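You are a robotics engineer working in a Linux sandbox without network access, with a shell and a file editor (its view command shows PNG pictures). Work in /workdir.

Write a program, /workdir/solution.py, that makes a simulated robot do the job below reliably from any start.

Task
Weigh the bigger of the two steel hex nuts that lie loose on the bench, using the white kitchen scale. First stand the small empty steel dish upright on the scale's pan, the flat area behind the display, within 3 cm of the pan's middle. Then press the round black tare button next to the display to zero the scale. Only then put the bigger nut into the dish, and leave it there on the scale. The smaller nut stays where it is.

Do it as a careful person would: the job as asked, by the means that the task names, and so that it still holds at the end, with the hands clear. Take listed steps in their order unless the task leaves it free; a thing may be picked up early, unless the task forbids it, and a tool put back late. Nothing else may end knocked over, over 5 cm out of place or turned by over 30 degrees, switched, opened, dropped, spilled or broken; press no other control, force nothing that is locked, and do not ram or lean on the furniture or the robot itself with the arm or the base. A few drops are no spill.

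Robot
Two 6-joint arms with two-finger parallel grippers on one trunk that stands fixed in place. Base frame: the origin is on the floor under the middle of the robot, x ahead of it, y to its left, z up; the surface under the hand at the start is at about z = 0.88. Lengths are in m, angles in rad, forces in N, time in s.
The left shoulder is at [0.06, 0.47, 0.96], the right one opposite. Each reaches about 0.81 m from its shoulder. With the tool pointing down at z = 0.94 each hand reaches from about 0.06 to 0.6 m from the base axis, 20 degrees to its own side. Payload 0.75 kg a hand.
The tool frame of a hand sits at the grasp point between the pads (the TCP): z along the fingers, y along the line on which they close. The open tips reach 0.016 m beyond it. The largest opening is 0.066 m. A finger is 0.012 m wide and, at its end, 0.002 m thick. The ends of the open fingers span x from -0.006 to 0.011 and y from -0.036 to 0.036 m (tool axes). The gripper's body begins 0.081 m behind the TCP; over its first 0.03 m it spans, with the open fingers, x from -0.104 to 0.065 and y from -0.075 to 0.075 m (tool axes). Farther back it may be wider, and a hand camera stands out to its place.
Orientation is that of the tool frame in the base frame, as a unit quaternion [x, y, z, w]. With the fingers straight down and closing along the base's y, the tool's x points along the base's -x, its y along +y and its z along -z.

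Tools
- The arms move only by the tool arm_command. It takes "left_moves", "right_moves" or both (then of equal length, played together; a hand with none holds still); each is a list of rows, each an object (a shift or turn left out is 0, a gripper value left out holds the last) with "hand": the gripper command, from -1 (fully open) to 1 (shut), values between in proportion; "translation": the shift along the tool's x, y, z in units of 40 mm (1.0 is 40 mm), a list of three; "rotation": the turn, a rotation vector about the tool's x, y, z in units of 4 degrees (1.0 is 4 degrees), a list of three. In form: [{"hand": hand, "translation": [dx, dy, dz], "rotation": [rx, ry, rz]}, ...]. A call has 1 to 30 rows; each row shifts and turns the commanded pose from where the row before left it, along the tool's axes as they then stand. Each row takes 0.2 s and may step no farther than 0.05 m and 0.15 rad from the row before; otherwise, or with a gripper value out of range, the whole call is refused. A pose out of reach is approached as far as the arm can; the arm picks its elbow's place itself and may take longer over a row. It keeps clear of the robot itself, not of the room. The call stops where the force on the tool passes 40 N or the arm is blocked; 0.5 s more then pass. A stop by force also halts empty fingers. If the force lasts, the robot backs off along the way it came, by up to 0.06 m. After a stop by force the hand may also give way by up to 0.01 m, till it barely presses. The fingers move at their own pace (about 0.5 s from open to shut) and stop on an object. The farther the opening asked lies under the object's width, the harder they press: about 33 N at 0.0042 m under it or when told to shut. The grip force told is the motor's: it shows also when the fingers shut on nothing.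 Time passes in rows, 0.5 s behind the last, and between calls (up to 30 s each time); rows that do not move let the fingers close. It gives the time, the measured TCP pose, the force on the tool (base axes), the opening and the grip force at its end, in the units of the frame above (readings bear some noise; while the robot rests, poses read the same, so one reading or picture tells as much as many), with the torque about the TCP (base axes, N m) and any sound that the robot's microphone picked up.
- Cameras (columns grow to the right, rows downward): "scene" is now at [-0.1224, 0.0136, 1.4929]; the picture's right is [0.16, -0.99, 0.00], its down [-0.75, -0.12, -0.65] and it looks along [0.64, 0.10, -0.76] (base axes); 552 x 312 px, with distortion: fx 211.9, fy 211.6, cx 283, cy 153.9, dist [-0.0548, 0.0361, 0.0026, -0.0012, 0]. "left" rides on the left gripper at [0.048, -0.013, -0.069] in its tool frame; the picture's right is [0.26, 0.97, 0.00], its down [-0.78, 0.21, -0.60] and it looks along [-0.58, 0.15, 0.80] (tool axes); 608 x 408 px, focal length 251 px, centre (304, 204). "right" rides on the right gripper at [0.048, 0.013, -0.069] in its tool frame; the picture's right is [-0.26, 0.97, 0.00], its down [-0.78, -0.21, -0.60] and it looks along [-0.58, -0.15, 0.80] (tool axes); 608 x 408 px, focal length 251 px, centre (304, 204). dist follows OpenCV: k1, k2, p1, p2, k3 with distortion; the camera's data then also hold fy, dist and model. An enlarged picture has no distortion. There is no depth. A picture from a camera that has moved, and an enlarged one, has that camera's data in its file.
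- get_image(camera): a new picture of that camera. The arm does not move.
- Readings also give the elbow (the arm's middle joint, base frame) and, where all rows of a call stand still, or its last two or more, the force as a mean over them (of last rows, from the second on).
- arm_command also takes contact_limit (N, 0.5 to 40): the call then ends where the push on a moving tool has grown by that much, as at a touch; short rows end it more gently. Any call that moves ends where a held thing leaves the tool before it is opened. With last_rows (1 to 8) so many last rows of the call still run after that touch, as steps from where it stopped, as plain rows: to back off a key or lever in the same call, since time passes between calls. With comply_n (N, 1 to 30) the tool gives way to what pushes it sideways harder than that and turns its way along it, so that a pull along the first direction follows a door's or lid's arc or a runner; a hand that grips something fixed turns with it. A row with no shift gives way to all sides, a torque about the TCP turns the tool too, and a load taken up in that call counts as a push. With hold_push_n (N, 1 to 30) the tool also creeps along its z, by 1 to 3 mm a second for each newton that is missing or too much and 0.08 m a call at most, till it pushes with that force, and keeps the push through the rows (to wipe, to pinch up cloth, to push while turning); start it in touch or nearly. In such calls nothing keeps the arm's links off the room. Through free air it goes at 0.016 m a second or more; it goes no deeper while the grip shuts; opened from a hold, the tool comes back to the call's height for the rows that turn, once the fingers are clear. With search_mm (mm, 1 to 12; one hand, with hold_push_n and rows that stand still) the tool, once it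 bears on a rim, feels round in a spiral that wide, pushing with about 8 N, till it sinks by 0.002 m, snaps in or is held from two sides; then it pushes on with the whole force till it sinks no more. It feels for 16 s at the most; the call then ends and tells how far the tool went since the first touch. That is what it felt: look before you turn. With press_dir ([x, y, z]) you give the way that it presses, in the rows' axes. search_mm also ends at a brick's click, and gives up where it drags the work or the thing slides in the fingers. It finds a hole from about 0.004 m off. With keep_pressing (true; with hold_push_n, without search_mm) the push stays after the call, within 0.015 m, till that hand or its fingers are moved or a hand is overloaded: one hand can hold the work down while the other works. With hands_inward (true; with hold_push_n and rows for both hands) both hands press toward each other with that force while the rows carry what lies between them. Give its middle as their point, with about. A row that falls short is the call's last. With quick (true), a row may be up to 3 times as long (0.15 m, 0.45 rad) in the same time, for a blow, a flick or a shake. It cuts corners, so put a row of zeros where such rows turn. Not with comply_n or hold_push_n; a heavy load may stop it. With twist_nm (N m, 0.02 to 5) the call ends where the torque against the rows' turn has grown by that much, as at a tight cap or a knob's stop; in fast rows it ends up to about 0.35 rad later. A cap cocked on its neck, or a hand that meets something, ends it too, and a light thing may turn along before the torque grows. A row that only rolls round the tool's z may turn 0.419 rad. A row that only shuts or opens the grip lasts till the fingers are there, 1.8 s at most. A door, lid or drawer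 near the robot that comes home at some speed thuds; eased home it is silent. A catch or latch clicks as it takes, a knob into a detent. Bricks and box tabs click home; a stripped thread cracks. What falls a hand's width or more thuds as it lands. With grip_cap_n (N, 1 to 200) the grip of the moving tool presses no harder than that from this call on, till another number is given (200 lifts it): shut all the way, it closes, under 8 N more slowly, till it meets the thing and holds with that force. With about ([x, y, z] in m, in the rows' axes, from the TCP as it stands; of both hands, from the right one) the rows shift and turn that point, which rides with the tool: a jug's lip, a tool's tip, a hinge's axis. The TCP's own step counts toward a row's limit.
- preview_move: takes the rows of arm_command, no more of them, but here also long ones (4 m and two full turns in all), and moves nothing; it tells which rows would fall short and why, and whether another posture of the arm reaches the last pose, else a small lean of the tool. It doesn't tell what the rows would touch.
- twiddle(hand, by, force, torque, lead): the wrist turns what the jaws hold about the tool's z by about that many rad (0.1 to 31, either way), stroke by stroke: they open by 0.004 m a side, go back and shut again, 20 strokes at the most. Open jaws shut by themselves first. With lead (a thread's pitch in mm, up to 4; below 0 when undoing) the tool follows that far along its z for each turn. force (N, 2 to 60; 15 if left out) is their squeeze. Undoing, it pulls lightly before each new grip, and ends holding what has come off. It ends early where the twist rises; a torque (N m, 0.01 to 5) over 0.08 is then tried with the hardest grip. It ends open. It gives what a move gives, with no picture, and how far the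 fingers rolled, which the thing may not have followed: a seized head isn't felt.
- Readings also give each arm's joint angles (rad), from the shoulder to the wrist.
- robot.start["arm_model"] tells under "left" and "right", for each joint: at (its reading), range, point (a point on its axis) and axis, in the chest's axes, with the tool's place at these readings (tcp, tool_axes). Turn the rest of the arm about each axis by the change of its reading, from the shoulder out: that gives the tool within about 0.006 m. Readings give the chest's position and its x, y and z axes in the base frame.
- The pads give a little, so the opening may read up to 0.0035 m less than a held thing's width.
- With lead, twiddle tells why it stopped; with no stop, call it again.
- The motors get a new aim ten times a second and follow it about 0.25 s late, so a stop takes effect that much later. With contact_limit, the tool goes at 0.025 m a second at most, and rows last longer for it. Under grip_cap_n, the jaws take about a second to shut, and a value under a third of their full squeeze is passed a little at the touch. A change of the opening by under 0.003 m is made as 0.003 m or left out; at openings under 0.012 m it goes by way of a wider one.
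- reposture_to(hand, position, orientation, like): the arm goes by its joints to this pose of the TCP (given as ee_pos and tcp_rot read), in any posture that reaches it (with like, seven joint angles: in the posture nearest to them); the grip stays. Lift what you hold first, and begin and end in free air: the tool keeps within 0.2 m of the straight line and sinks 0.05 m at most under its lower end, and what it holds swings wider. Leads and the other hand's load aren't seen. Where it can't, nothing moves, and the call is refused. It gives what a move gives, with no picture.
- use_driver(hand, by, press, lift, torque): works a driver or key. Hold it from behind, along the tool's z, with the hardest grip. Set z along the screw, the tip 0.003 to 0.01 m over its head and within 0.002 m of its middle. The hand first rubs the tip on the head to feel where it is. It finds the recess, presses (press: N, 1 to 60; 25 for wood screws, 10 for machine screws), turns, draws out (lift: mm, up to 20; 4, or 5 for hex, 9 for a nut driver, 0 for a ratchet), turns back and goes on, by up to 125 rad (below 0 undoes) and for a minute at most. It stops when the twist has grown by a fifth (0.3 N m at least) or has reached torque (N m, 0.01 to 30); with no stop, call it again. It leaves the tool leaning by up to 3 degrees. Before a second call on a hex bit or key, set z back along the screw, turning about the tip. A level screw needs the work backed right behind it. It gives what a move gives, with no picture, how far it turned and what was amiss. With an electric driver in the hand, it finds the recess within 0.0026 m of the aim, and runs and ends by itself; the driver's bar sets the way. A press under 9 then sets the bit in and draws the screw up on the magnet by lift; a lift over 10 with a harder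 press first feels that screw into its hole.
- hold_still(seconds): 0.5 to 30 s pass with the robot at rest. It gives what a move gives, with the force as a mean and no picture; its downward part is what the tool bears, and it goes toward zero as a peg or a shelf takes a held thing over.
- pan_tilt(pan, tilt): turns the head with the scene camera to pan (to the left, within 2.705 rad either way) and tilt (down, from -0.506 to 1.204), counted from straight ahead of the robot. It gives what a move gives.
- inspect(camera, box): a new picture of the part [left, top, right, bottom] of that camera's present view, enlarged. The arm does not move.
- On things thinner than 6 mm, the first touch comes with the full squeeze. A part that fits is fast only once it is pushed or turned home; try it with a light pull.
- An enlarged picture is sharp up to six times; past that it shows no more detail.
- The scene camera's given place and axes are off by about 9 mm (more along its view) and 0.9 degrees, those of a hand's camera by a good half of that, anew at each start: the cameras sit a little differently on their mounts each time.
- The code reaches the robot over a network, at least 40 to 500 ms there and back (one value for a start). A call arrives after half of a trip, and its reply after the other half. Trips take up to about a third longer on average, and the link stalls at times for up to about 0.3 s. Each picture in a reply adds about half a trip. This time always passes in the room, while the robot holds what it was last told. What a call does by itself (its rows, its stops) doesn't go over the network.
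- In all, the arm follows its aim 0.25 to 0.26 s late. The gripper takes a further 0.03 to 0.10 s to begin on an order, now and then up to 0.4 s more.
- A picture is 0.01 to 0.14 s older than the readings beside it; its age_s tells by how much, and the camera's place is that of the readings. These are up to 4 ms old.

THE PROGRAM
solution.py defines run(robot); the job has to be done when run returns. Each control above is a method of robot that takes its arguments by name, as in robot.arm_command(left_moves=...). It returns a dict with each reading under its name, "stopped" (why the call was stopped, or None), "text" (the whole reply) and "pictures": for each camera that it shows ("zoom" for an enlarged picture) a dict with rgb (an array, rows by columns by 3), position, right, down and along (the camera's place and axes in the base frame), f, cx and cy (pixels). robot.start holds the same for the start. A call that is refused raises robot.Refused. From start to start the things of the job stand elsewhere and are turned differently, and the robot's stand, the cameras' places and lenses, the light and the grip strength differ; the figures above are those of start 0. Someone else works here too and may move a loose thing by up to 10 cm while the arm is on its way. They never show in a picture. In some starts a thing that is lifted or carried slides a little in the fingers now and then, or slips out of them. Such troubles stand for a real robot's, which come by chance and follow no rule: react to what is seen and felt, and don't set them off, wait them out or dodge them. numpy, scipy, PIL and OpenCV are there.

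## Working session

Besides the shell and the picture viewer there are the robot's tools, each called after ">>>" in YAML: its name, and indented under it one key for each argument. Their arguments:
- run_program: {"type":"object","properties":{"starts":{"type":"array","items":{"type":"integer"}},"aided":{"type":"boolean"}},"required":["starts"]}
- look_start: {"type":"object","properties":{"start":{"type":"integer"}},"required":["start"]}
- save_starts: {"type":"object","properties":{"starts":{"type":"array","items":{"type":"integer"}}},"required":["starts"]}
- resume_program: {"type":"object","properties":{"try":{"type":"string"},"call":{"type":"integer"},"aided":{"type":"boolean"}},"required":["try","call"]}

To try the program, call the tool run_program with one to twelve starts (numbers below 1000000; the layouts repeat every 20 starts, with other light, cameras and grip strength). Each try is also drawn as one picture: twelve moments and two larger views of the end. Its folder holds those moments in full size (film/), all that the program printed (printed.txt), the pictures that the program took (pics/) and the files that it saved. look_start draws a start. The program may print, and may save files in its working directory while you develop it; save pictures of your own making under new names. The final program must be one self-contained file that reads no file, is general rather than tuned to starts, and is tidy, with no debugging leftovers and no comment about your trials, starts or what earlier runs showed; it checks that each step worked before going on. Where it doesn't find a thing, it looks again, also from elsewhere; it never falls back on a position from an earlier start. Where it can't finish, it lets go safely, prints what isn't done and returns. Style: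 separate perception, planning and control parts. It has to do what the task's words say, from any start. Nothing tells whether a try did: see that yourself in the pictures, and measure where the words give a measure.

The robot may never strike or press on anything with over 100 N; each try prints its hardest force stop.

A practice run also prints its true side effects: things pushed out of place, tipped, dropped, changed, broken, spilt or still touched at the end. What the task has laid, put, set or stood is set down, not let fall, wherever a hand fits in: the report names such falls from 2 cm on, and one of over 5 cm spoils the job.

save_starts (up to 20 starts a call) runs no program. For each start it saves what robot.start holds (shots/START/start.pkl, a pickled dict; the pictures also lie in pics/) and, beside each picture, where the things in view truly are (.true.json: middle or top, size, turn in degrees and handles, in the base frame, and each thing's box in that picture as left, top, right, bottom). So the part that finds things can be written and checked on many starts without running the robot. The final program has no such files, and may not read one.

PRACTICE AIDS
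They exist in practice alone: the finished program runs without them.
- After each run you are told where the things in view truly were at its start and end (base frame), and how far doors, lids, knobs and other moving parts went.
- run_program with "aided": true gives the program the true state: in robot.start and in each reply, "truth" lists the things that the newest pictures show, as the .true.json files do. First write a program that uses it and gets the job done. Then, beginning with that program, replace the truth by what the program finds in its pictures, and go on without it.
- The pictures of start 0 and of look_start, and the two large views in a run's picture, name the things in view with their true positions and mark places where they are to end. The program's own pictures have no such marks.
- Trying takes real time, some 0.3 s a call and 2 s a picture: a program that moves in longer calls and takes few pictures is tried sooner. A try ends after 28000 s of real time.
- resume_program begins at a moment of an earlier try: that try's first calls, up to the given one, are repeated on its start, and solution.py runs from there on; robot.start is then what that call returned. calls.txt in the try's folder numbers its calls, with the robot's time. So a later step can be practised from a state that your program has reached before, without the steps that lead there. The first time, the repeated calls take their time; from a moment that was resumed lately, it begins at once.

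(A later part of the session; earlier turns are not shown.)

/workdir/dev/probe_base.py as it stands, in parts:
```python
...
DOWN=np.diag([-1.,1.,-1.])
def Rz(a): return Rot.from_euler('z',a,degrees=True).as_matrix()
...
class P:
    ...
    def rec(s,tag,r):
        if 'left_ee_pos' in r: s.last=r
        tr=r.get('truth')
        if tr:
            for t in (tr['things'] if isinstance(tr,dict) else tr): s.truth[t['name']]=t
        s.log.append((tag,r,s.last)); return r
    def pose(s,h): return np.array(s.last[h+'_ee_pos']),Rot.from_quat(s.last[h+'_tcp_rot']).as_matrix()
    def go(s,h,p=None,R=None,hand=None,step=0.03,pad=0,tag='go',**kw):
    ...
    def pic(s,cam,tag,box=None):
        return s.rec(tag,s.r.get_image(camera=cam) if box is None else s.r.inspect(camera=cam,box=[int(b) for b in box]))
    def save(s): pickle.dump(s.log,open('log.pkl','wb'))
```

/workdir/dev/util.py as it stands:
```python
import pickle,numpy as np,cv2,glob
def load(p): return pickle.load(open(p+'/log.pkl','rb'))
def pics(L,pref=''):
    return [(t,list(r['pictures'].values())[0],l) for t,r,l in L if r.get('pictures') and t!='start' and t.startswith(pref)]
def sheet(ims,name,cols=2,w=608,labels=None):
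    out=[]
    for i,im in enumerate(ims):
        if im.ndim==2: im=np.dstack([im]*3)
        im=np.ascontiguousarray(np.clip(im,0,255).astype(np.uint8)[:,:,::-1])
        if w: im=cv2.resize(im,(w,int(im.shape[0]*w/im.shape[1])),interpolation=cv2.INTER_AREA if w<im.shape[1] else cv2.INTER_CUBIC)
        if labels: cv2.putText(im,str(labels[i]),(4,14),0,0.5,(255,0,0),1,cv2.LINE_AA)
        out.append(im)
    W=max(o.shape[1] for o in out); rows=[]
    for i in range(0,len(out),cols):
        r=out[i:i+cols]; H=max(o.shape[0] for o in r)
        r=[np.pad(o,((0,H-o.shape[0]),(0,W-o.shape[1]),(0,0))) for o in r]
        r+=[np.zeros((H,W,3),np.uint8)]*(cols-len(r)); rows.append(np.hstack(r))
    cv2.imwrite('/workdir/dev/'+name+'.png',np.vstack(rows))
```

View /workdir/dev/a.png

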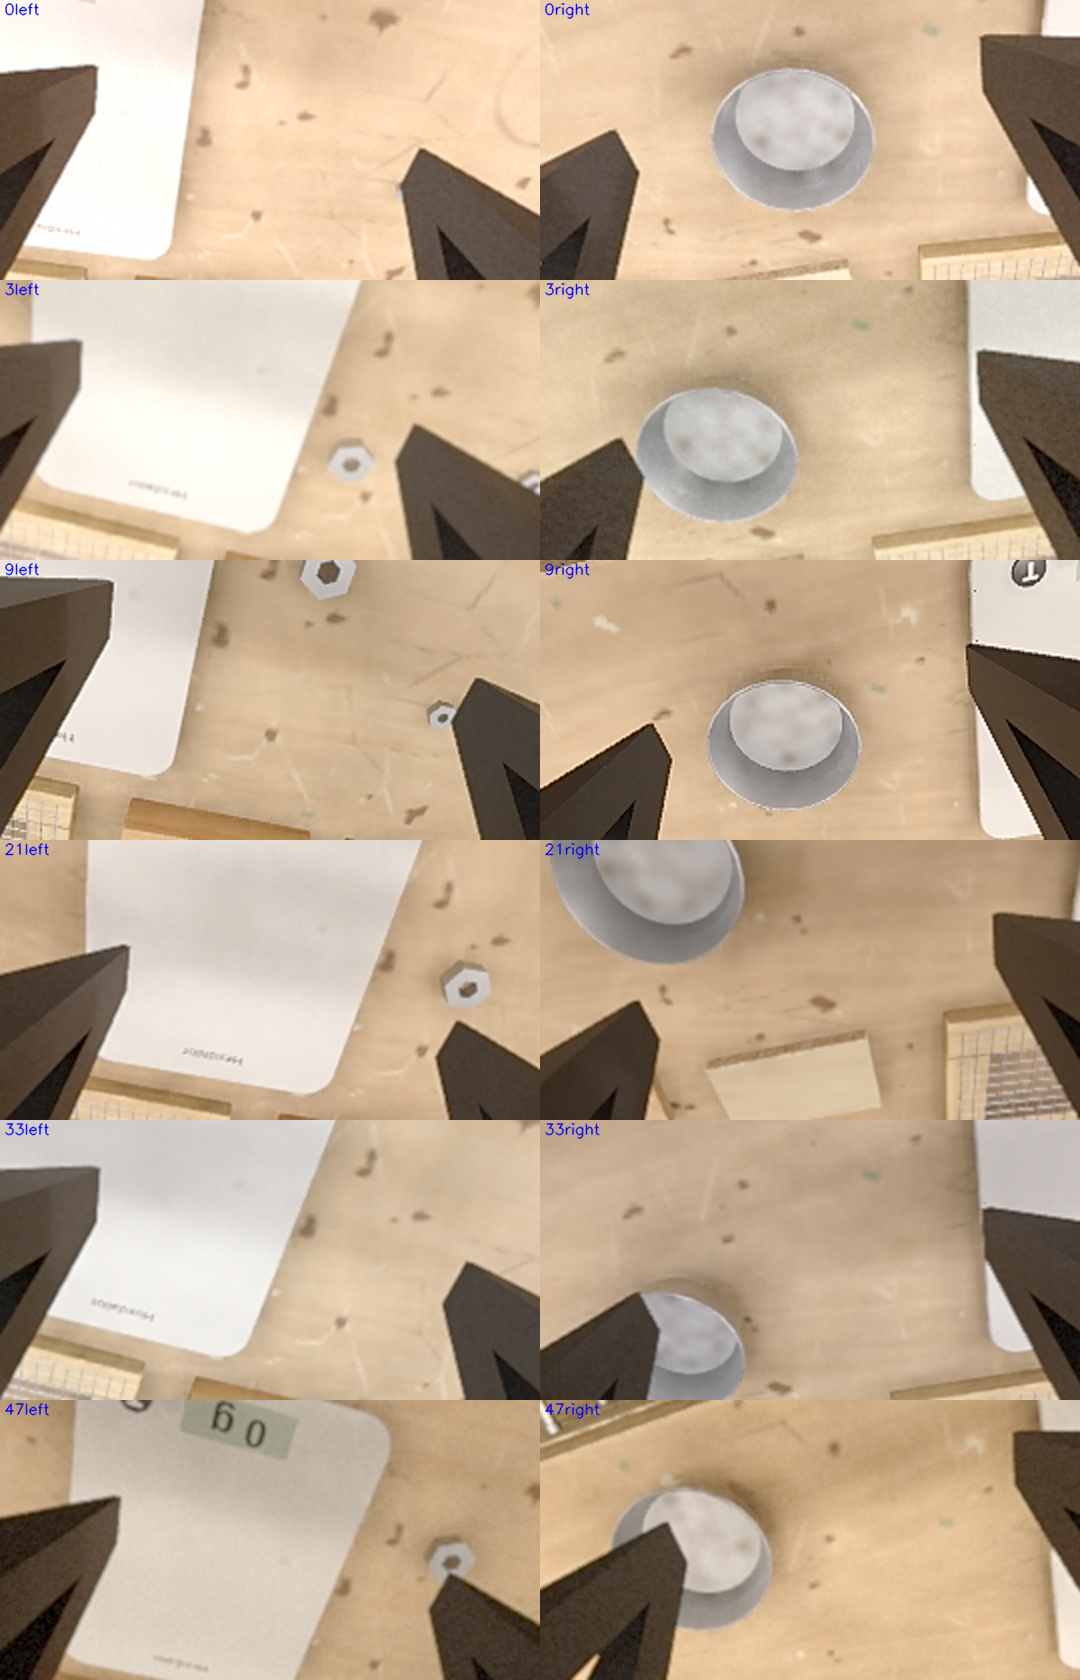

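```bash
cd /workdir/dev; cat > fing.py <<'E'
from util import *
from scipy.spatial.transform import Rotation as Rot
from scipy.optimize import least_squares
def lines(rgb):
    g=cv2.GaussianBlur(rgb.astype(np.float32).mean(2),(0,0),0.7)
    thr=0.5*(np.percentile(g[60:260],10)+np.percentile(g[60:260],60))*0.8
    m=(g<thr).astype(np.uint8); m[260:]=0; m[:70]=0
    m=cv2.morphologyEx(m,cv2.MORPH_OPEN,np.ones((3,3)))
    n,lab,st,_=cv2.connectedComponentsWithStats(m)
    out=[]
    for side in(0,1):
        seeds=lab[190:230,100:140] if side==0 else lab[200:240,480:520]
        k=np.bincount(seeds[seeds>0]).argmax()
        cs=max(cv2.findContours((lab==k).astype(np.uint8),0,1)[0],key=len)
        ap=cv2.approxPolyDP(cs,1.6,True)[:,0].astype(float)
        sg=1 if side==0 else -1
        cand=[i for i in range(len(ap)) if ap[i,1]<225]
        i=max(cand,key=lambda i:sg*ap[i,0]-0.0*ap[i,1])
        # tip edge: the short steep edge at this vertex
        best=None
        for j in(i-1,i):
            a,b=ap[j%len(ap)],ap[(j+1)%len(ap)]
            if 15<np.linalg.norm(a-b)<36 and abs(a[1]-b[1])>abs(a[0]-b[0]): best=j
        if best is None: return None
        q=[ap[(best+k)%len(ap)] for k in(-1,0,1,2)]
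        if q[1][1]>q[2][1]: q=q[::-1]
        segs=[(q[1],q[0],5,40),(q[1],q[2],4,np.linalg.norm(q[1]-q[2])-4),(q[2],q[3],5,45)]
        for a,b,t0,t1 in segs:
            d=(b-a)/np.linalg.norm(b-a); nn=np.array([-d[1],d[0]]); t=np.linspace(t0,t1,10)
            P=a+t[:,None]*d; o=np.arange(-4,4.01,.25)
            S=P[:,None]+o[None,:,None]*nn
            v=cv2.remap(g,S[...,0].astype('f'),S[...,1].astype('f'),cv2.INTER_CUBIC)
            w=np.abs(np.gradient(v,axis=1))**3
            out.append(P+((w*o).sum(1)/w.sum(1))[:,None]*nn)
    return np.array(out)
D=[]
for s in range(80):
    d=pickle.load(open(f'../shots/{s}/start.pkl','rb'))
    for h in('left','right'):
        try: L=lines(d['pictures'][h]['rgb'])
        except Exception as e: L=None
        if L is not None: D.append((s,h,L,d[h+'_width']))
print(len(D)); pickle.dump(D,open('fing.pkl','wb'))
NOM={'left':(np.array([.048,-.013,-.069]),np.array([[.256,.9667,0],[-.7755,.2053,-.597],[-.5771,.153,.8022]]).T),
'right':(np.array([.048,.013,-.069]),np.array([[-.256,.9667,0],[-.7755,-.2053,-.597],[-.5771,-.153,.8022]]).T)}
def model(m,w):
    xa,xb,zt,dy,kfar,kx,ky,oy=m
    out=[]
    for sg in(-1,1):
        y=sg*(w/2+dy)
        A=np.array([xa,y,zt]);B=np.array([xb,y,zt]);A2=A+[0,sg*oy,0]
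        out+=[(A2,A2+0.02*np.array([kx,sg*ky,-1])),(A,B),(B,B+0.02*np.array([-kfar,0,-1]))]
    return out
def res(m,e,h,L,w):
    p,R=NOM[h]; R=R@Rot.from_rotvec(e[3:]).as_matrix(); p=p+e[:3]
    r=[]
    for (A,B),pts in zip(model(m,w),L):
        a,b=[(lambda c:251*c[:2]/c[2]+[303.5,203.5])(R.T@(X-p)) for X in(A,B)]
        d=(b-a)/np.linalg.norm(b-a); r.append((pts[[0,3,6,9]]-a)@[-d[1],d[0]])
    return np.concatenate(r)
m=np.array([.006,-.006,.016,0,.2,.2,.4,.001]); sig=np.array([.003]*3+[np.radians(.35)]*3)
from scipy.sparse import lil_matrix
def allres(x):
    m=x[:8].copy(); E=x[8:].reshape(-1,6)*sig
    return np.concatenate([np.r_[res(m,e,h,L,w)/0.3,e/sig] for e,(s,h,L,w) in zip(E,D)]+[[(m[2]-.016)/1e-5,m[3]/1e-5,(m[0]+m[1])/1e-5]])
S=lil_matrix((len(D)*30+3,8+6*len(D))); S[:,:8]=1
for i in range(len(D)): S[i*30:i*30+30,8+6*i:14+6*i]=1
x=np.r_[m,np.zeros(6*len(D))]
for loss in('linear','cauchy'):
    x=least_squares(allres,x,jac_sparsity=S,loss=loss,f_scale=3,x_scale='jac',max_nfev=25).x
m=x[:8];E=x[8:].reshape(-1,6)*sig
print(np.round(m,5))
for hh in NOM:
    I=[i for i,d in enumerate(D) if d[1]==hh]
    print(hh,np.round(E[I,:3].mean(0)*1000,2),np.round(E[I,:3].std(0)*1000,2),np.round(np.degrees(E[I,3:].mean(0)),2),np.round(np.degrees(E[I,3:].std(0)),2),np.abs(E[I,:3]).max(0))
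    R=np.array([res(m,E[i],*D[i][1:]) for i in I]); print(np.round(np.median(R,0),2),np.round(np.median(np.abs(R)),2))
E
time python3 fing.py
```

```text
122
[ 6.0100e-03 -5.9000e-03  1.6020e-02  4.2000e-04  1.6539e-01  4.4380e-01
 -1.7632e-01 -3.9200e-03]
left [-3.74  1.66  0.09] [2.14 3.85 5.14] [-1.01 -0.71 -0.04] [1.91 1.78 0.95] [0.00838406 0.01575437 0.01466159]
[-0.13 -0.16 -0.04  0.12 -0.34 -0.37 -0.51 -0.45 -0.24  0.47  1.25  1.86
  5.85  2.05 -2.87 -7.79 -0.41 -0.46 -0.46 -0.55  0.19  0.43  0.73  1.16] 0.7
right [-4.8  -1.48  2.28] [2.42 3.82 6.24] [-1.02  1.29  0.04] [2.18 1.95 1.04] [0.0135005  0.01677194 0.02844966]
[-5.25 -2.07  3.02  7.96  0.42  0.52  0.51  0.42 -0.15 -0.47 -0.77 -1.31
  0.06  0.16  0.11 -0.1   0.42  0.43  0.45  0.43  0.12 -0.54 -1.23 -1.97] 0.78
real	0m9.315s
user	0m9.257s
sys	0m0.216s
```

```bash
cd /workdir/dev; cat > fing2.py <<'E'
from util import *
from scipy.spatial.transform import Rotation as Rot
from scipy.optimize import least_squares
from scipy.sparse import lil_matrix
import sys
D=pickle.load(open('fing.pkl','rb'))
NOM={'left':(np.array([.048,-.013,-.069]),np.array([[.256,.9667,0],[-.7755,.2053,-.597],[-.5771,.153,.8022]]).T),
'right':(np.array([.048,.013,-.069]),np.array([[-.256,.9667,0],[-.7755,-.2053,-.597],[-.5771,-.153,.8022]]).T)}
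def model(m,w,h):
    xb,zt,dy,kfar,kfy=m[:5]
    out=[]
    for sg in(-1,1):
        near=(sg==-1)==(h=='left')
        xa,kx,ky=m[5:8] if near else m[8:11]
        y=sg*(w/2+dy)
        A=np.array([xa,y,zt]);B=np.array([xb,y,zt])
        out+=[(A,A+0.02*np.array([kx,sg*ky,-1])),(A,B),(B,B+0.02*np.array([-kfar,sg*kfy,-1]))]
    return out
def res(m,e,h,L,w):
    p,R=NOM[h]; R=R@Rot.from_rotvec(e[3:]).as_matrix(); p=p+e[:3]
    r=[]
    for (A,B),pts in zip(model(m,w,h),L):
        a,b=[(lambda c:251*c[:2]/c[2]+[303.5,203.5])(R.T@(X-p)) for X in(A,B)]
        d=(b-a)/np.linalg.norm(b-a); r.append((pts[[0,3,6,9]]-a)@[-d[1],d[0]])
    return np.concatenate(r)
m=np.array([-.006,.016,0,.2,0,.006,.2,.4,.006,.2,.4]); N=len(m); sig=np.array([.003]*3+[np.radians(.35)]*3)
def allres(x):
    m=x[:N].copy(); E=x[N:].reshape(-1,6)*sig
    return np.concatenate([np.r_[res(m,e,h,L,w)/0.3,e/sig] for e,(s,h,L,w) in zip(E,D)]+[[(m[1]-.016)/1e-3]])
S=lil_matrix((len(D)*30+1,N+6*len(D))); S[:,:N]=1
for i in range(len(D)): S[i*30:i*30+30,N+6*i:N+6+6*i]=1
x=np.r_[m,np.zeros(6*len(D))]
for loss in('soft_l1','cauchy'):
    x=least_squares(allres,x,jac_sparsity=S,loss=loss,f_scale=3,x_scale='jac',max_nfev=60).x
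m=x[:N];E=x[N:].reshape(-1,6)*sig
np.set_printoptions(suppress=True,linewidth=200)
print(np.round(m,5))
for hh in NOM:
    I=[i for i,d in enumerate(D) if d[1]==hh]
    print(hh,np.round(E[I,:3].mean(0)*1000,2),np.round(E[I,:3].std(0)*1000,2),np.round(np.degrees(E[I,3:].mean(0)),2),np.round(np.degrees(E[I,3:].std(0)),2),np.abs(E[I,:3]).max(0))
    R=np.array([res(m,E[i],*D[i][1:]) for i in I]); print(np.round(np.median(R,0),2),np.round(np.median(np.abs(R)),2))
E
time python3 fing2.py
```

```text
[ 0.00027  0.01527  0.00013  0.35289  0.0941   0.01072  0.24592  0.33127  0.00919  0.48145 -0.47908]
left [ 0.27  0.92 -0.74] [2.95 2.93 4.73] [ 0.06 -0.05 -0.04] [2.21 0.92 0.44] [0.00802839 0.00911056 0.01348025]
[ 0.12 -0.08  0.01  0.15  0.03  0.05 -0.07 -0.08 -0.04  0.01  0.07  0.11 -0.09  0.43 -0.08 -0.07  0.09  0.01  0.    0.01  0.02 -0.   -0.02 -0.08] 0.19
right [-1.12 -0.39  1.35] [2.95 3.36 5.84] [0.18 0.44 0.03] [2.43 2.5  0.45] [0.01054691 0.01149301 0.02597857]
[ 0.17 -0.82 -0.03  0.01  0.02  0.01  0.02 -0.02 -0.02  0.02 -0.04  0.   -0.2  -0.01 -0.02 -0.15 -0.1  -0.03  0.    0.02 -0.12 -0.02  0.07 -0.01] 0.21
real	0m28.544s
user	0m28.617s
sys	0m0.060s
```

```bash
cd /workdir; cat dev/probe_base.py > solution.py; cat >> solution.py <<'E'
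def box(c,p,w):
    q=np.array(p)-c['position']; u=c['cx']+c['f']*(q@c['right'])/(q@c['along']); v=c['cy']+c['f']*(q@c['down'])/(q@c['along'])
    return [u-w/2,v-w*0.283,u+w/2,v+w*0.283]
def Ry(a): return Rot.from_euler('y',a,degrees=True).as_matrix()
def run(robot):
    s=P(robot); cm=[]
    try:
        s.rec('pt',robot.pan_tilt(pan=0.0,tilt=0.6))
        s.go('left',[0.33,0.3,1.17],DOWN); s.go('right',[0.35,-0.25,1.05],DOWN)
        c=s.pic('scene','scene')['pictures']['scene']
        for hand in(-1,-0.4,0.2,1):
            s.go('right',hand=hand,pad=2)
            s.pic('right','own',[184,90,424,251])
        s.go('right',hand=-1,pad=2)
        for nm,R in [('front',Ry(-25)@DOWN),('side',Ry(-25)@Rz(-90)@DOWN),('side2',Ry(-25)@Rz(90)@DOWN)]:
            if nm=='side2': s.go('right',[0.25,-0.1,1.2],Ry(-25)@DOWN,pad=2)
            s.go('right',[0.25,-0.1,1.2],R,pad=3)
            p,Q=s.pose('right')
            s.pic('scene',nm,box(c,p-Q[:,2]*0.04,170))
            s.pic('scene',nm,box(c,p,92))
        s.go('right',[0.33,-0.25,1.1],DOWN,pad=2)
        rng=np.random.default_rng(1)
        for h,sg in(('right',-1),('left',1)):
            p=np.array([0.33,0.25*sg,1.02]); 
            for k in range(40):
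                if k%5==0:
                    p=np.array([rng.uniform(.25,.42),sg*rng.uniform(.1,.35),rng.uniform(.95,1.03)]); R=Rz(rng.uniform(-60,20)*sg)@Ry(-rng.uniform(5,25))@DOWN
                else: p=p+rng.normal(size=3)*[.012,.004,.004,.002][k%5-1]
                r=s.go(h,p,R,pad=2 if k%2 else 0,tag='fric'); cm.append((h,p,R,r))
            s.go(h,[0.33,0.3*sg,1.15],DOWN)
    finally: s.save(); pickle.dump(cm,open('cm.pkl','wb'))
E
```

```text
(no output)
```

>>> run_program:
  starts: [1,2]

```text
start 1: the program ran to its end; ended at 175 s after 106 calls; force stops 0; side effects: none; picture: runs/007_start1/film.png
truly, at the start (base frame, m): grit dish middle [0.342, -0.248, 0.898], turned -60.0 degrees; kitchen scale pan top [0.358, 0.06, 0.898], turned -90.0 degrees; kitchen scale tare button middle [0.254, 0.005, 0.899], slid to -0.0 (shut 0.0, open 0.002); m-sixteen hex nut middle [0.348, 0.209, 0.886], turned 33.0 degrees; kitchen scale middle [0.34, 0.06, 0.889], turned -90.0 degrees; right wire nail middle [0.51, 0.155, 0.926], slid to 0.0 (shut 0.0, open 0.016); plywood feeder base middle [0.52, -0.21, 0.886], turned -87.0 degrees; left wire nail middle [0.51, 0.225, 0.926], slid to 0.0 (shut 0.0, open 0.016); nailed rail middle [0.51, 0.19, 0.897], turned -90.0 degrees; m-ten hex nut middle [0.36, 0.31, 0.884], turned -90.0 degrees; mesh vent frame middle [0.545, -0.01, 0.889], turned -92.0 degrees; beech makers plaque middle [0.51, -0.37, 0.887], turned -93.0 degrees; beech peg middle [0.59, 0.19, 0.926], slid to 0.0 (shut 0.0, open 0.014); pegged joint middle [0.59, 0.19, 0.9], turned -90.0 degrees; glue gun switch middle [0.654, -0.26, 0.921], turned to -0.0 degrees (shut 0.0, open 60.0); screwed cleat middle [0.51,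 0.36, 0.897], turned -90.0 degrees
truly, at the end (base frame, m): grit dish middle [0.342, -0.248, 0.898], turned -60.0 degrees; kitchen scale pan top [0.358, 0.06, 0.898], turned -90.0 degrees; kitchen scale tare button middle [0.254, 0.005, 0.899], slid to -0.0 (shut 0.0, open 0.002); m-sixteen hex nut middle [0.348, 0.209, 0.886], turned 33.0 degrees; m-ten hex nut middle [0.36, 0.31, 0.884], turned -90.0 degrees; left wire nail middle [0.51, 0.225, 0.926], slid to 0.0 (shut 0.0, open 0.016); left wood screw middle [0.51, 0.4, 0.925], slid to -0.0 (shut 0.0, open 0.018); screwed cleat middle [0.51, 0.36, 0.897], turned -90.0 degrees; right wire nail middle [0.51, 0.155, 0.926], slid to 0.0 (shut 0.0, open 0.016); beech makers plaque middle [0.51, -0.37, 0.887], turned -93.0 degrees; nailed rail middle [0.51, 0.19, 0.897], turned -90.0 degrees; plywood feeder base middle [0.52, -0.21, 0.886], turned -87.0 degrees; kitchen scale middle [0.34, 0.06, 0.889], turned -90.0 degrees; beech peg middle [0.59, 0.19, 0.926], slid to 0.0 (shut 0.0, open 0.014); old batten middle [0.585, 0.36, 0.897], turned -90.0 degrees; pegged joint middle [0.59, 0.19, 0.9], turned -90.0 degrees
truly, parts that move: kitchen scale tare button slides from 0 (shut) to 2 (open) mm: -0 at the start, -0 to -0 on the way, -0 at the end; right wire nail slides from 0 (shut) to 16 (open) mm: 0 at the start, 0 to 0 on the way, 0 at the end; left wire nail slides from 0 (shut) to 16 (open) mm: 0 at the start, 0 to 0 on the way, 0 at the end; beech peg slides from 0 (shut) to 14 (open) mm: 0 at the start, 0 to 0 on the way, 0 at the end; glue gun switch turns from 0 (shut) to 60 (open) degrees: -0 at the start, -0 to -0 on the way, -0 at the end; left wood screw slides from 0 (shut) to 18 (open) mm: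 -0 at the start, -0 to -0 on the way, -0 at the end; staple gun lever turns from 0 (shut) to 20 (open) degrees: -0 at the start, -0 to -0 on the way, -0 at the end; glue gun trigger slides from 0 (shut) to 14 (open) mm: -0 at the start, -0 to -0 on the way, -0 at the end
.3] w 0.066 g 0.0 stop None {}
fric       t=149.6 left cmd [0.3736 0.1567 1.0028] err mm [ 0.8 -0.   5. ] rot [-0.27 -0.23 -0.17] F [6.0, -4.7, 6.9] w 0.066 g 0.1 stop None {}
fric       t=151.4 left cmd [0.3368 0.136  1.0074] err mm [ 1.2 -2.6 -5.5] rot [0.56 0.71 0.26] F [12.9, -14.5, 4.5] w 0.066 g 0.1 stop None {}
fric       t=152.6 left cmd [0.3288 0.1297 0.9922] err mm [ 1.5 -1.1 -2. ] rot [0.38 0.53 0.15] F [11.4, -14.7, 4.1] w 0.066 g 0.1 stop None {}
fric       t=154.2 left cmd [0.3308 0.1251 0.9892] err mm [-0.7  1.8  0.9] rot [0.01 0.16 0.22] F [-1.8, 1.9, -0.7] w 0.066 g 0.1 stop None {}
fric       t=155.3 left cmd [0.3323 0.1267 0.9876] err mm [-1.6 -0.5  2.8] rot [-0.13  0.09  0.11] F [1.9, -3.3, 2.7] w 0.066 g 0.1 stop None {}
fric       t=157.0 left cmd [0.3282 0.1276 0.9882] err mm [ 1.5 -1.3  0.7] rot [-0.1   0.2   0.21] F [8.9, -11.3, 4.5] w 0.066 g 0.0 stop None {}
fric       t=158.8 left cmd [0.2701 0.1901 0.9575] err mm [-0.2 -0.4 -1.8] rot [ 0.45  0.47 -0.14] F [8.1, -12.2, 1.7] w 0.066 g 0.1 stop None {}
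fric       t=160.4 left cmd [0.2679 0.1925 0.9382] err mm [-0.2 -1.3  3.6] rot [-0.43 -0.25 -0.22] F [4.2, -5.8, 4.6] w 0.066 g 0.1 stop None {}
fric       t=161.6 left cmd [0.2752 0.1901 0.9321] err mm [-3.5  0.6  3.9] rot [-0.3  -0.03 -0.1 ] F [-6.2, 6.7, 1.7] w 0.066 g 0.1 stop None {}
fric       t=163.2 left cmd [0.2777 0.1887 0.9334] err mm [-3.9  0.8  1.8] rot [-0.31 -0.15 -0.21] F [-7.5, 10.6, -3.2] w 0.066 g 0.1 stop None {}
fric       t=164.4 left cmd [0.277  0.1885 0.9339] err mm [-2.5  0.7  2. ] rot [-0.42 -0.14 -0.22] F [-7.8, 11.8, -5.0] w 0.066 g 0.1 stop None {}
fric       t=166.4 left cmd [0.2639 0.1541 0.9832] err mm [-0.9  2.3 -8.4] rot [ 1.54  0.38 -0.07] F [-0.4, 0.7, -7.8] w 0.066 g 0.1 stop None {}
fric       t=167.6 left cmd [0.2693 0.1514 0.9728] err mm [-1.7  0.4  3.8] rot [-0.22 -0.23 -0.27] F [-2.5, 3.1, 1.7] w 0.066 g 0.1 stop None {}
fric       t=169.2 left cmd [0.2717 0.1443 0.9687] err mm [-1.9  3.2  2.9] rot [-0.01 -0.13  0.01] F [-5.5, 11.9, -2.4] w 0.066 g 0.1 stop None {}
fric       t=170.4 left cmd [0.2719 0.1389 0.9688] err mm [-1.5  4.5  2.8] rot [-0.04 -0.24  0.01] F [-4.7, 12.3, -3.2] w 0.066 g 0.2 stop None {}
fric       t=172.0 left cmd [0.2718 0.1407 0.967 ] err mm [-0.3  0.6  5. ] rot [-0.77 -0.46 -0.13] F [-1.7, 3.7, 3.9] w 0.066 g 0.0 stop None {}
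go         t=174.8 left cmd [0.33 0.3  1.15] err mm [-0.7  4.3 -0.9] rot [-0.57 -0.34 -0.23] F [-11.5, 7.2, -12.3] w 0.066 g 0.1 stop None {}

start 2: the program ran to its end; ended at 174 s after 106 calls; force stops 0; side effects: none; picture: runs/007_start2/film.png
truly, at the start (base frame, m): grit dish middle [0.311, -0.253, 0.898], turned -113.0 degrees; kitchen scale pan top [0.358, 0.06, 0.898], turned -90.0 degrees; kitchen scale tare button middle [0.254, 0.005, 0.899], slid to -0.0 (shut 0.0, open 0.002); m-sixteen hex nut middle [0.251, 0.201, 0.886], turned -7.0 degrees; kitchen scale middle [0.34, 0.06, 0.889], turned -90.0 degrees; right wire nail middle [0.51, 0.155, 0.926], slid to 0.0 (shut 0.0, open 0.016); left wire nail middle [0.51, 0.225, 0.926], slid to 0.0 (shut 0.0, open 0.016); nailed rail middle [0.51, 0.19, 0.897], turned -90.0 degrees; m-ten hex nut middle [0.36, 0.31, 0.884], turned -90.0 degrees; plywood feeder base middle [0.52, -0.21, 0.886], turned -87.0 degrees; mesh vent frame middle [0.545, -0.01, 0.889], turned -92.0 degrees; beech peg middle [0.59, 0.19, 0.926], slid to 0.0 (shut 0.0, open 0.014); pegged joint middle [0.59, 0.19, 0.9], turned -90.0 degrees; beech makers plaque middle [0.51, -0.37, 0.887], turned -93.0 degrees; screwed cleat middle [0.51, 0.36, 0.897], turned -90.0 degrees; staple gun lever middle [0.698, 0.007, 0.996], turned to -0.0 degrees (shut 0.0, open 20.0)
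truly, at the end (base frame, m): grit dish middle [0.281, -0.328, 0.898], turned -113.0 degrees; kitchen scale pan top [0.358, 0.06, 0.898], turned -90.0 degrees; kitchen scale tare button middle [0.254, 0.005, 0.899], slid to -0.0 (shut 0.0, open 0.002); m-sixteen hex nut middle [0.251, 0.201, 0.886], turned -7.0 degrees; m-ten hex nut middle [0.36, 0.31, 0.884], turned -90.0 degrees; left wire nail middle [0.51, 0.225, 0.926], slid to 0.0 (shut 0.0, open 0.016); screwed cleat middle [0.51, 0.36, 0.897], turned -90.0 degrees; right wire nail middle [0.51, 0.155, 0.926], slid to 0.0 (shut 0.0, open 0.016); beech makers plaque middle [0.51, -0.37, 0.887], turned -93.0 degrees; nailed rail middle [0.51, 0.19, 0.897], turned -90.0 degrees; plywood feeder base middle [0.52, -0.21, 0.886], turned -87.0 degrees; kitchen scale middle [0.34, 0.06, 0.889], turned -90.0 degrees; beech peg middle [0.59, 0.19, 0.926], slid to 0.0 (shut 0.0, open 0.014); old batten middle [0.585, 0.36, 0.897], turned -90.0 degrees; pegged joint middle [0.59, 0.19, 0.9], turned -90.0 degrees; glue gun switch middle [0.654, -0.26, 0.921], turned to -0.0 degrees (shut 0.0, open 60.0)
truly, parts that move: kitchen scale tare button slides from 0 (shut) to 2 (open) mm: -0 at the start, -0 to -0 on the way, -0 at the end; right wire nail slides from 0 (shut) to 16 (open) mm: 0 at the start, 0 to 0 on the way, 0 at the end; left wire nail slides from 0 (shut) to 16 (open) mm: 0 at the start, 0 to 0 on the way, 0 at the end; beech peg slides from 0 (shut) to 14 (open) mm: 0 at the start, 0 to 0 on the way, 0 at the end; staple gun lever turns from 0 (shut) to 20 (open) degrees: -0 at the start, -0 to -0 on the way, -0 at the end; glue gun switch turns from 0 (shut) to 60 (open) degrees: -0 at the start,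 -0 to -0 on the way, -0 at the end; top right bench drawer slides from 0 (shut) to 421 (open) mm: 0 at the start, 0 to 0 on the way, 0 at the end; glue gun trigger slides from 0 (shut) to 14 (open) mm: -0 at the start, -0 to -0 on the way, -0 at the end
stop None {}
fric       t=149.0 left cmd [0.3736 0.1567 1.0028] err mm [0.4 0.7 7.3] rot [-0.87 -0.5  -0.08] F [3.4, -2.4, 7.3] w 0.0661 g 0.1 stop None {}
fric       t=150.8 left cmd [0.3368 0.136  1.0074] err mm [ 1.9  0.1 -7.5] rot [ 0.63  0.79 -0.35] F [13.6, -14.9, 4.8] w 0.0661 g 0.1 stop None {}
fric       t=151.9 left cmd [0.3288 0.1297 0.9922] err mm [ 1.1  0.  -2.9] rot [ 0.34  0.65 -0.36] F [10.9, -12.9, 4.1] w 0.0661 g 0.1 stop None {}
fric       t=153.5 left cmd [0.3308 0.1251 0.9892] err mm [-1.3  2.6 -0.1] rot [ 0.01  0.4  -0.37] F [-2.8, 6.3, -0.6] w 0.0661 g 0.0 stop None {}
fric       t=154.7 left cmd [0.3323 0.1267 0.9876] err mm [-2.4  0.5  1.6] rot [-0.17  0.22 -0.37] F [-1.7, 2.6, 0.3] w 0.0661 g 0.0 stop None {}
fric       t=156.2 left cmd [0.3282 0.1276 0.9882] err mm [ 1.5  0.1 -0.5] rot [-0.03  0.29 -0.37] F [8.0, -9.8, 4.9] w 0.0661 g 0.1 stop None {}
fric       t=158.0 left cmd [0.2701 0.1901 0.9575] err mm [ 1.  -1.7 -2.5] rot [ 0.33  0.37 -0.26] F [9.0, -12.3, 1.3] w 0.0661 g 0.0 stop None {}
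fric       t=159.6 left cmd [0.2679 0.1925 0.9382] err mm [ 0.6 -1.   3.7] rot [-0.54 -0.12 -0.12] F [5.8, -6.1, 4.6] w 0.0661 g 0.0 stop None {}
fric       t=160.8 left cmd [0.2752 0.1901 0.9321] err mm [-2.3  0.2  5.7] rot [-0.89 -0.2  -0.26] F [-4.0, 4.0, 3.7] w 0.0661 g 0.0 stop None {}
fric       t=162.3 left cmd [0.2777 0.1887 0.9334] err mm [-2.8  2.   2.5] rot [-0.56 -0.24 -0.11] F [-8.9, 12.1, -3.5] w 0.0661 g 0.0 stop None {}
fric       t=163.5 left cmd [0.277  0.1885 0.9339] err mm [-1.8  1.8  2.4] rot [-0.66 -0.11 -0.13] F [-8.2, 11.5, -4.4] w 0.0661 g 0.0 stop None {}
fric       t=165.5 left cmd [0.2639 0.1541 0.9832] err mm [-1.9  3.2 -8.3] rot [1.43 0.65 0.15] F [1.7, 0.9, -7.9] w 0.0661 g 0.1 stop None {}
fric       t=166.8 left cmd [0.2693 0.1514 0.9728] err mm [-3.1  1.3  3.7] rot [-0.23 -0.09 -0.04] F [-2.2, 2.7, 2.7] w 0.0661 g 0.0 stop None {}
fric       t=168.3 left cmd [0.2717 0.1443 0.9687] err mm [-3.1  4.2  2.2] rot [ 0.12 -0.05  0.03] F [-7.4, 12.0, -2.4] w 0.0661 g 0.0 stop None {}
fric       t=169.5 left cmd [0.2719 0.1389 0.9688] err mm [-1.   4.   2.2] rot [-0.17 -0.1   0.21] F [-5.1, 13.8, -3.4] w 0.0661 g 0.0 stop None {}
fric       t=171.2 left cmd [0.2718 0.1407 0.967 ] err mm [-1.1  1.3  4.2] rot [-0.28 -0.19  0.08] F [-2.1, 4.9, 2.3] w 0.0661 g 0.1 stop None {}
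go         t=173.9 left cmd [0.33 0.3  1.15] err mm [-2.5  2.5  0.4] rot [-0.57 -0.34 -0.11] F [-11.7, 6.9, -12.7] w 0.0661 g 0.0 stop None {}
```

```bash
cd /workdir/dev; python3 - <<'E'
from util import *
P=pics(load('../runs/007_start2'))[1:]
sheet([255*(p[1]['rgb']/255.)**0.5 for p in P],'a',cols=2,w=552,labels=[p[0] for p in P])
E
cat > kin.py <<'E'
import numpy as np
from scipy.spatial.transform import Rotation as Rot
class Kin:
    def __init__(s,m,chest):
        k=[i for i,a in enumerate(m['axis']) if np.any(a)]
        s.k=k; s.at=np.array(m['at'])[k]; s.ax=np.array(m['axis'])[k]; s.ax/=np.linalg.norm(s.ax,axis=1)[:,None]
        s.pt=np.array(m['point'])[k]+chest; s.tcp=np.array(m['tcp'])+chest; s.R0=Rot.from_matrix(np.array(m['tool_axes']).T).as_matrix()
    def fk(s,q):
        R=np.eye(3);t=np.zeros(3);A=[];P=[]
        for a,p,d in zip(s.ax,s.pt,q-s.at):
            A.append(R@a);P.append(R@p+t); Q=Rot.from_rotvec(a*d).as_matrix(); t=t+R@(p-Q@p);R=R@Q
        p=R@s.tcp+t;A=np.array(A)
        return p,R@s.R0,np.vstack([np.cross(A,p-np.array(P)).T,A.T])
    def ik(s,p,R,q):
        for _ in range(30):
            a,B,J=s.fk(q); e=np.r_[p-a,Rot.from_matrix(R@B.T).as_rotvec()]
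            if np.abs(e).max()<1e-6: break
            q=q+np.linalg.solve(J.T@J+1e-6*np.eye(6),J.T@e)
        return q
E
python3 - <<'E'
from util import *
from kin import *
np.set_printoptions(suppress=True,linewidth=200,precision=2)
for run in ['007_start1','007_start2']:
  L=load('../runs/'+run); st=L[0][1]; cm=pickle.load(open(f'../runs/{run}/cm.pkl','rb'))
  for hh in('right','left'):
    K=Kin(st['arm_model'][hh],np.array(st['chest position'])); Qc=[];Qm=[];fe=[]
    for h,p,R,r in cm:
        if h!=hh: continue
        qm=np.array(r[h+'_joint angles'])[K.k]; a,B,_=K.fk(qm); fe.append((a-r[h+'_ee_pos'])*1000)
        Qc.append(K.ik(p,R,qm)); Qm.append(qm)
    Qc=np.array(Qc);Qm=np.array(Qm);E=np.degrees(Qm-Qc)
    print(run,hh,'fk err',np.mean(fe,0),np.std(fe,0)); print(' min',E.min(0),'max',E.max(0))
    if run=='007_start2' and hh=='left':
        for i in range(1,21): print(np.degrees(Qc[i]-Qc[i-1]),E[i],np.degrees(Qm[i]-Qm[i-1]))
E
```

```text
007_start1 right fk err [ 0.09  0.05 -0.01] [0.25 0.25 0.26]
 min [-0.72 -0.78 -1.4  -0.26 -0.49 -0.89] max [0.39 2.38 0.6  0.64 0.77 0.45]
007_start1 left fk err [ 0.04  0.14 -0.09] [0.26 0.21 0.27]
 min [-0.9  -1.31 -0.76 -0.19 -0.78 -1.1 ] max [0.4  1.22 1.35 0.87 0.59 0.26]
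007_start2 right fk err [-0.11 -0.06 -0.  ] [0.25 0.27 0.26]
 min [-0.5  -0.9  -0.6   0.13 -0.53 -0.71] max [0.23 1.94 1.04 0.86 0.42 0.39]
007_start2 left fk err [-0.04  0.08  0.05] [0.24 0.26 0.32]
 min [-0.73 -1.4  -0.44 -0.09 -0.76 -1.11] max [0.42 1.16 1.35 0.93 0.43 0.18]
[-1.12  2.94 -3.52  0.23  0.72 -1.12] [-0.26 -0.82  0.92  0.64 -0.3  -0.28] [-1.2   2.86 -2.35  0.46  0.29 -1.26]
[ 0.1   0.51 -0.47 -0.02 -0.05  0.1 ] [-0.36 -0.82  1.04  0.66 -0.24 -0.38] [ 0.    0.52 -0.34  0.    0.    0.  ]
[-0.27  0.41  0.39  0.12 -0.76 -0.41] [-0.26 -0.83  0.65  0.65  0.23 -0.31] [-0.17  0.4   0.    0.11 -0.29 -0.34]
[ 0.06  0.47 -0.18  0.01 -0.29  0.02] [-0.32 -0.89  0.84  0.65  0.23 -0.32] [ 0.    0.4   0.    0.   -0.29  0.  ]
[ 18.05 -22.25  26.91 -10.7   -1.17  47.38] [-0.37  0.33 -0.06  0.57 -0.55 -0.49] [ 17.99 -21.03  26.01 -10.77  -1.95  47.21]
[ 1.99 -0.16  5.45 -0.55 -5.19  2.48] [-0.36  0.2  -0.12  0.49 -0.06 -0.34] [ 2.01 -0.29  5.39 -0.63 -4.7   2.64]
[-0.62 -0.42  0.56  0.11 -0.18 -0.66] [ 0.03  0.1   0.12  0.38 -0.29 -0.02] [-0.23 -0.52  0.8   0.   -0.4  -0.34]
[ 0.27 -0.75  0.06 -0.03  0.71  0.25] [-0.24  0.39  0.06  0.4  -0.76 -0.27] [ 0.   -0.46  0.    0.    0.23  0.  ]
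[-0.93 -0.4   0.25  0.18  0.1  -1.02] [-0.    0.17 -0.08  0.22 -0.46 -0.05] [-0.69 -0.63  0.11  0.    0.4  -0.8 ]
[ -2.11   6.15 -12.72  -0.73   1.15  -2.85] [-0.3  -1.4   1.13  0.84 -0.41 -0.58] [ -2.41   4.58 -11.52  -0.11   1.2   -3.38]
[ 2.67  2.29 -4.26 -0.7   2.14  2.82] [-0.56 -1.17  1.03  0.85 -0.49 -0.88] [ 2.41  2.52 -4.35 -0.69  2.06  2.52]
[ 0.97  0.18 -0.69 -0.25  0.58  1.03] [-0.73 -1.23  0.97  0.93 -0.44 -1.11] [ 0.8   0.11 -0.74 -0.17  0.63  0.8 ]
[-1.    0.4  -0.54  0.29  0.06 -1.12] [-0.25 -1.12  1.05  0.64 -0.38 -0.51] [-0.52  0.52 -0.46  0.    0.11 -0.52]
[-0.55 -1.09  0.75  0.17  0.29 -0.64] [-0.1  -0.03  0.3   0.52 -0.39 -0.38] [-0.4   0.    0.    0.06  0.29 -0.52]
[-14.24  -3.98   3.92   4.82  -5.59 -17.61] [-0.01  0.62 -0.24  0.52  0.27 -0.13] [-14.15  -3.32   3.38   4.81  -4.93 -17.36]
[-2.24 -2.82  0.28  0.9   2.58 -2.57] [-0.11  0.52 -0.34  0.53 -0.08 -0.2 ] [-2.35 -2.92  0.17  0.92  2.23 -2.64]
[ 1.12 -1.59  2.64 -0.45 -1.07  1.28] [-0.6   0.46 -0.06  0.87  0.3  -0.96] [ 0.63 -1.66  2.92 -0.11 -0.69  0.52]
[-0.62  0.6  -0.94  0.25  0.35 -0.71] [-0.27 -0.15  0.88  0.62 -0.05 -0.47] [-0.29  0.    0.    0.    0.   -0.23]
[-0.52 -0.88 -0.04  0.2   0.93 -0.57] [-0.27  0.5   0.92  0.65 -0.29 -0.47] [-0.52 -0.23  0.    0.23  0.69 -0.57]
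[ 18.51  27.2  -31.94  -2.16  18.44  10.29] [-0.39 -1.32  1.35  0.29 -0.63 -0.39] [ 18.39  25.38 -31.51  -2.52  18.11  10.37]
```

View /workdir/dev/a.png

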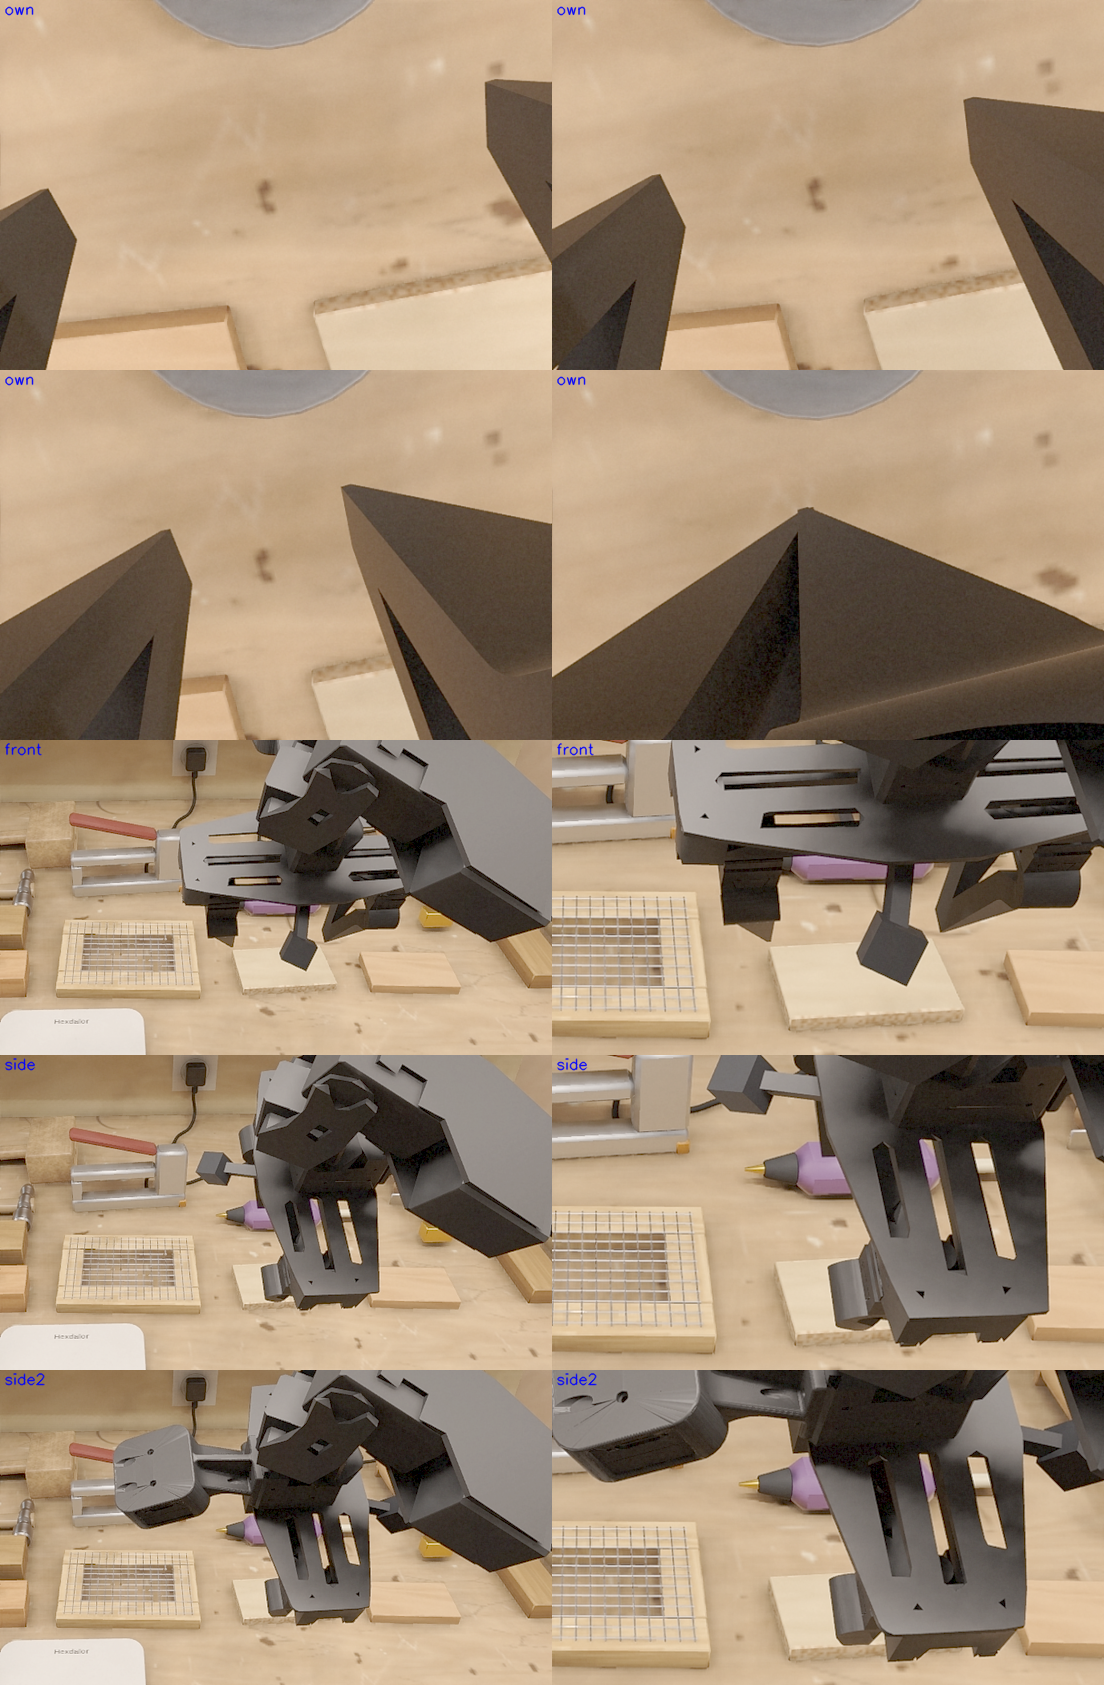

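```bash
cd /workdir/dev; cat >> fing2.py <<'E'
for it in range(3):
    R=np.array([res(m,E[i],*D[i][1:]) for i in range(len(D))])
    bad=(np.abs(R).max(1)>(2.5,1.5,1.2)[it])|(np.abs(E[:,3:]).max(1)>np.radians(4))
    print('drop',bad.sum())
    D=[d for d,b in zip(D,bad) if not b]; E=E[~bad]
    S=lil_matrix((len(D)*30+1,N+6*len(D))); S[:,:N]=1
    for i in range(len(D)): S[i*30:i*30+30,N+6*i:N+6+6*i]=1
    x=least_squares(allres,np.r_[m,(E/sig).ravel()],jac_sparsity=S,loss='soft_l1',f_scale=3,x_scale='jac',max_nfev=40,tr_options={'maxiter':2000,'atol':1e-10,'btol':1e-10}).x
    m=x[:N];E=x[N:].reshape(-1,6)*sig
    print(np.round(m,5))
for hh in NOM:
    I=[i for i,d in enumerate(D) if d[1]==hh]
    print(hh,len(I),np.round(E[I,:3].mean(0)*1000,2),np.round(E[I,:3].std(0)*1000,2),np.round(np.degrees(E[I,3:].mean(0)),2),np.round(np.degrees(E[I,3:].std(0)),2),np.abs(E[I,:3]).max(0))
    R=np.array([res(m,E[i],*D[i][1:]) for i in I]); print(np.round(np.median(R,0),2),np.round(np.median(np.abs(R)),2))
E
time python3 fing2.py | tail -10
```

```text
drop 70
[ 0.00032  0.01499 -0.00001  0.363    0.10242  0.01083  0.12743  0.66599  0.00933  0.47558 -0.5113 ]
drop 20
[ 0.00023  0.01529  0.00012  0.3669   0.10369  0.01076  0.16318  0.56123  0.00933  0.4676  -0.52806]
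drop 9
[ 0.0003   0.01554  0.00001  0.35839  0.09895  0.01077  0.21585  0.40113  0.00933  0.46504 -0.52431]
left 14 [ 0.69  1.38 -0.79] [2.88 2.32 5.  ] [-0.25 -0.07 -0.08] [1.07 0.7  0.36] [0.00456635 0.00489888 0.01216181]
[-0.25 -0.11 -0.02  0.09  0.05  0.01 -0.09 -0.03  0.02 -0.02  0.07  0.02  0.02  0.36  0.18 -0.33 -0.01  0.04  0.06  0.07  0.02 -0.02 -0.06 -0.05] 0.15
right 9 [-1.05 -1.43  1.79] [2.69 1.88 4.25] [ 0.21 -0.2   0.07] [1.26 0.45 0.4 ] [0.0056337  0.00432615 0.00919801]
[ 0.08 -0.54  0.11 -0.01 -0.09 -0.03 -0.07 -0.07  0.03  0.03  0.04 -0.05 -0.35 -0.04  0.03  0.08 -0.23 -0.07  0.08  0.08  0.06 -0.05  0.05  0.18] 0.14
real	0m32.808s
user	0m32.889s
sys	0m0.088s
```

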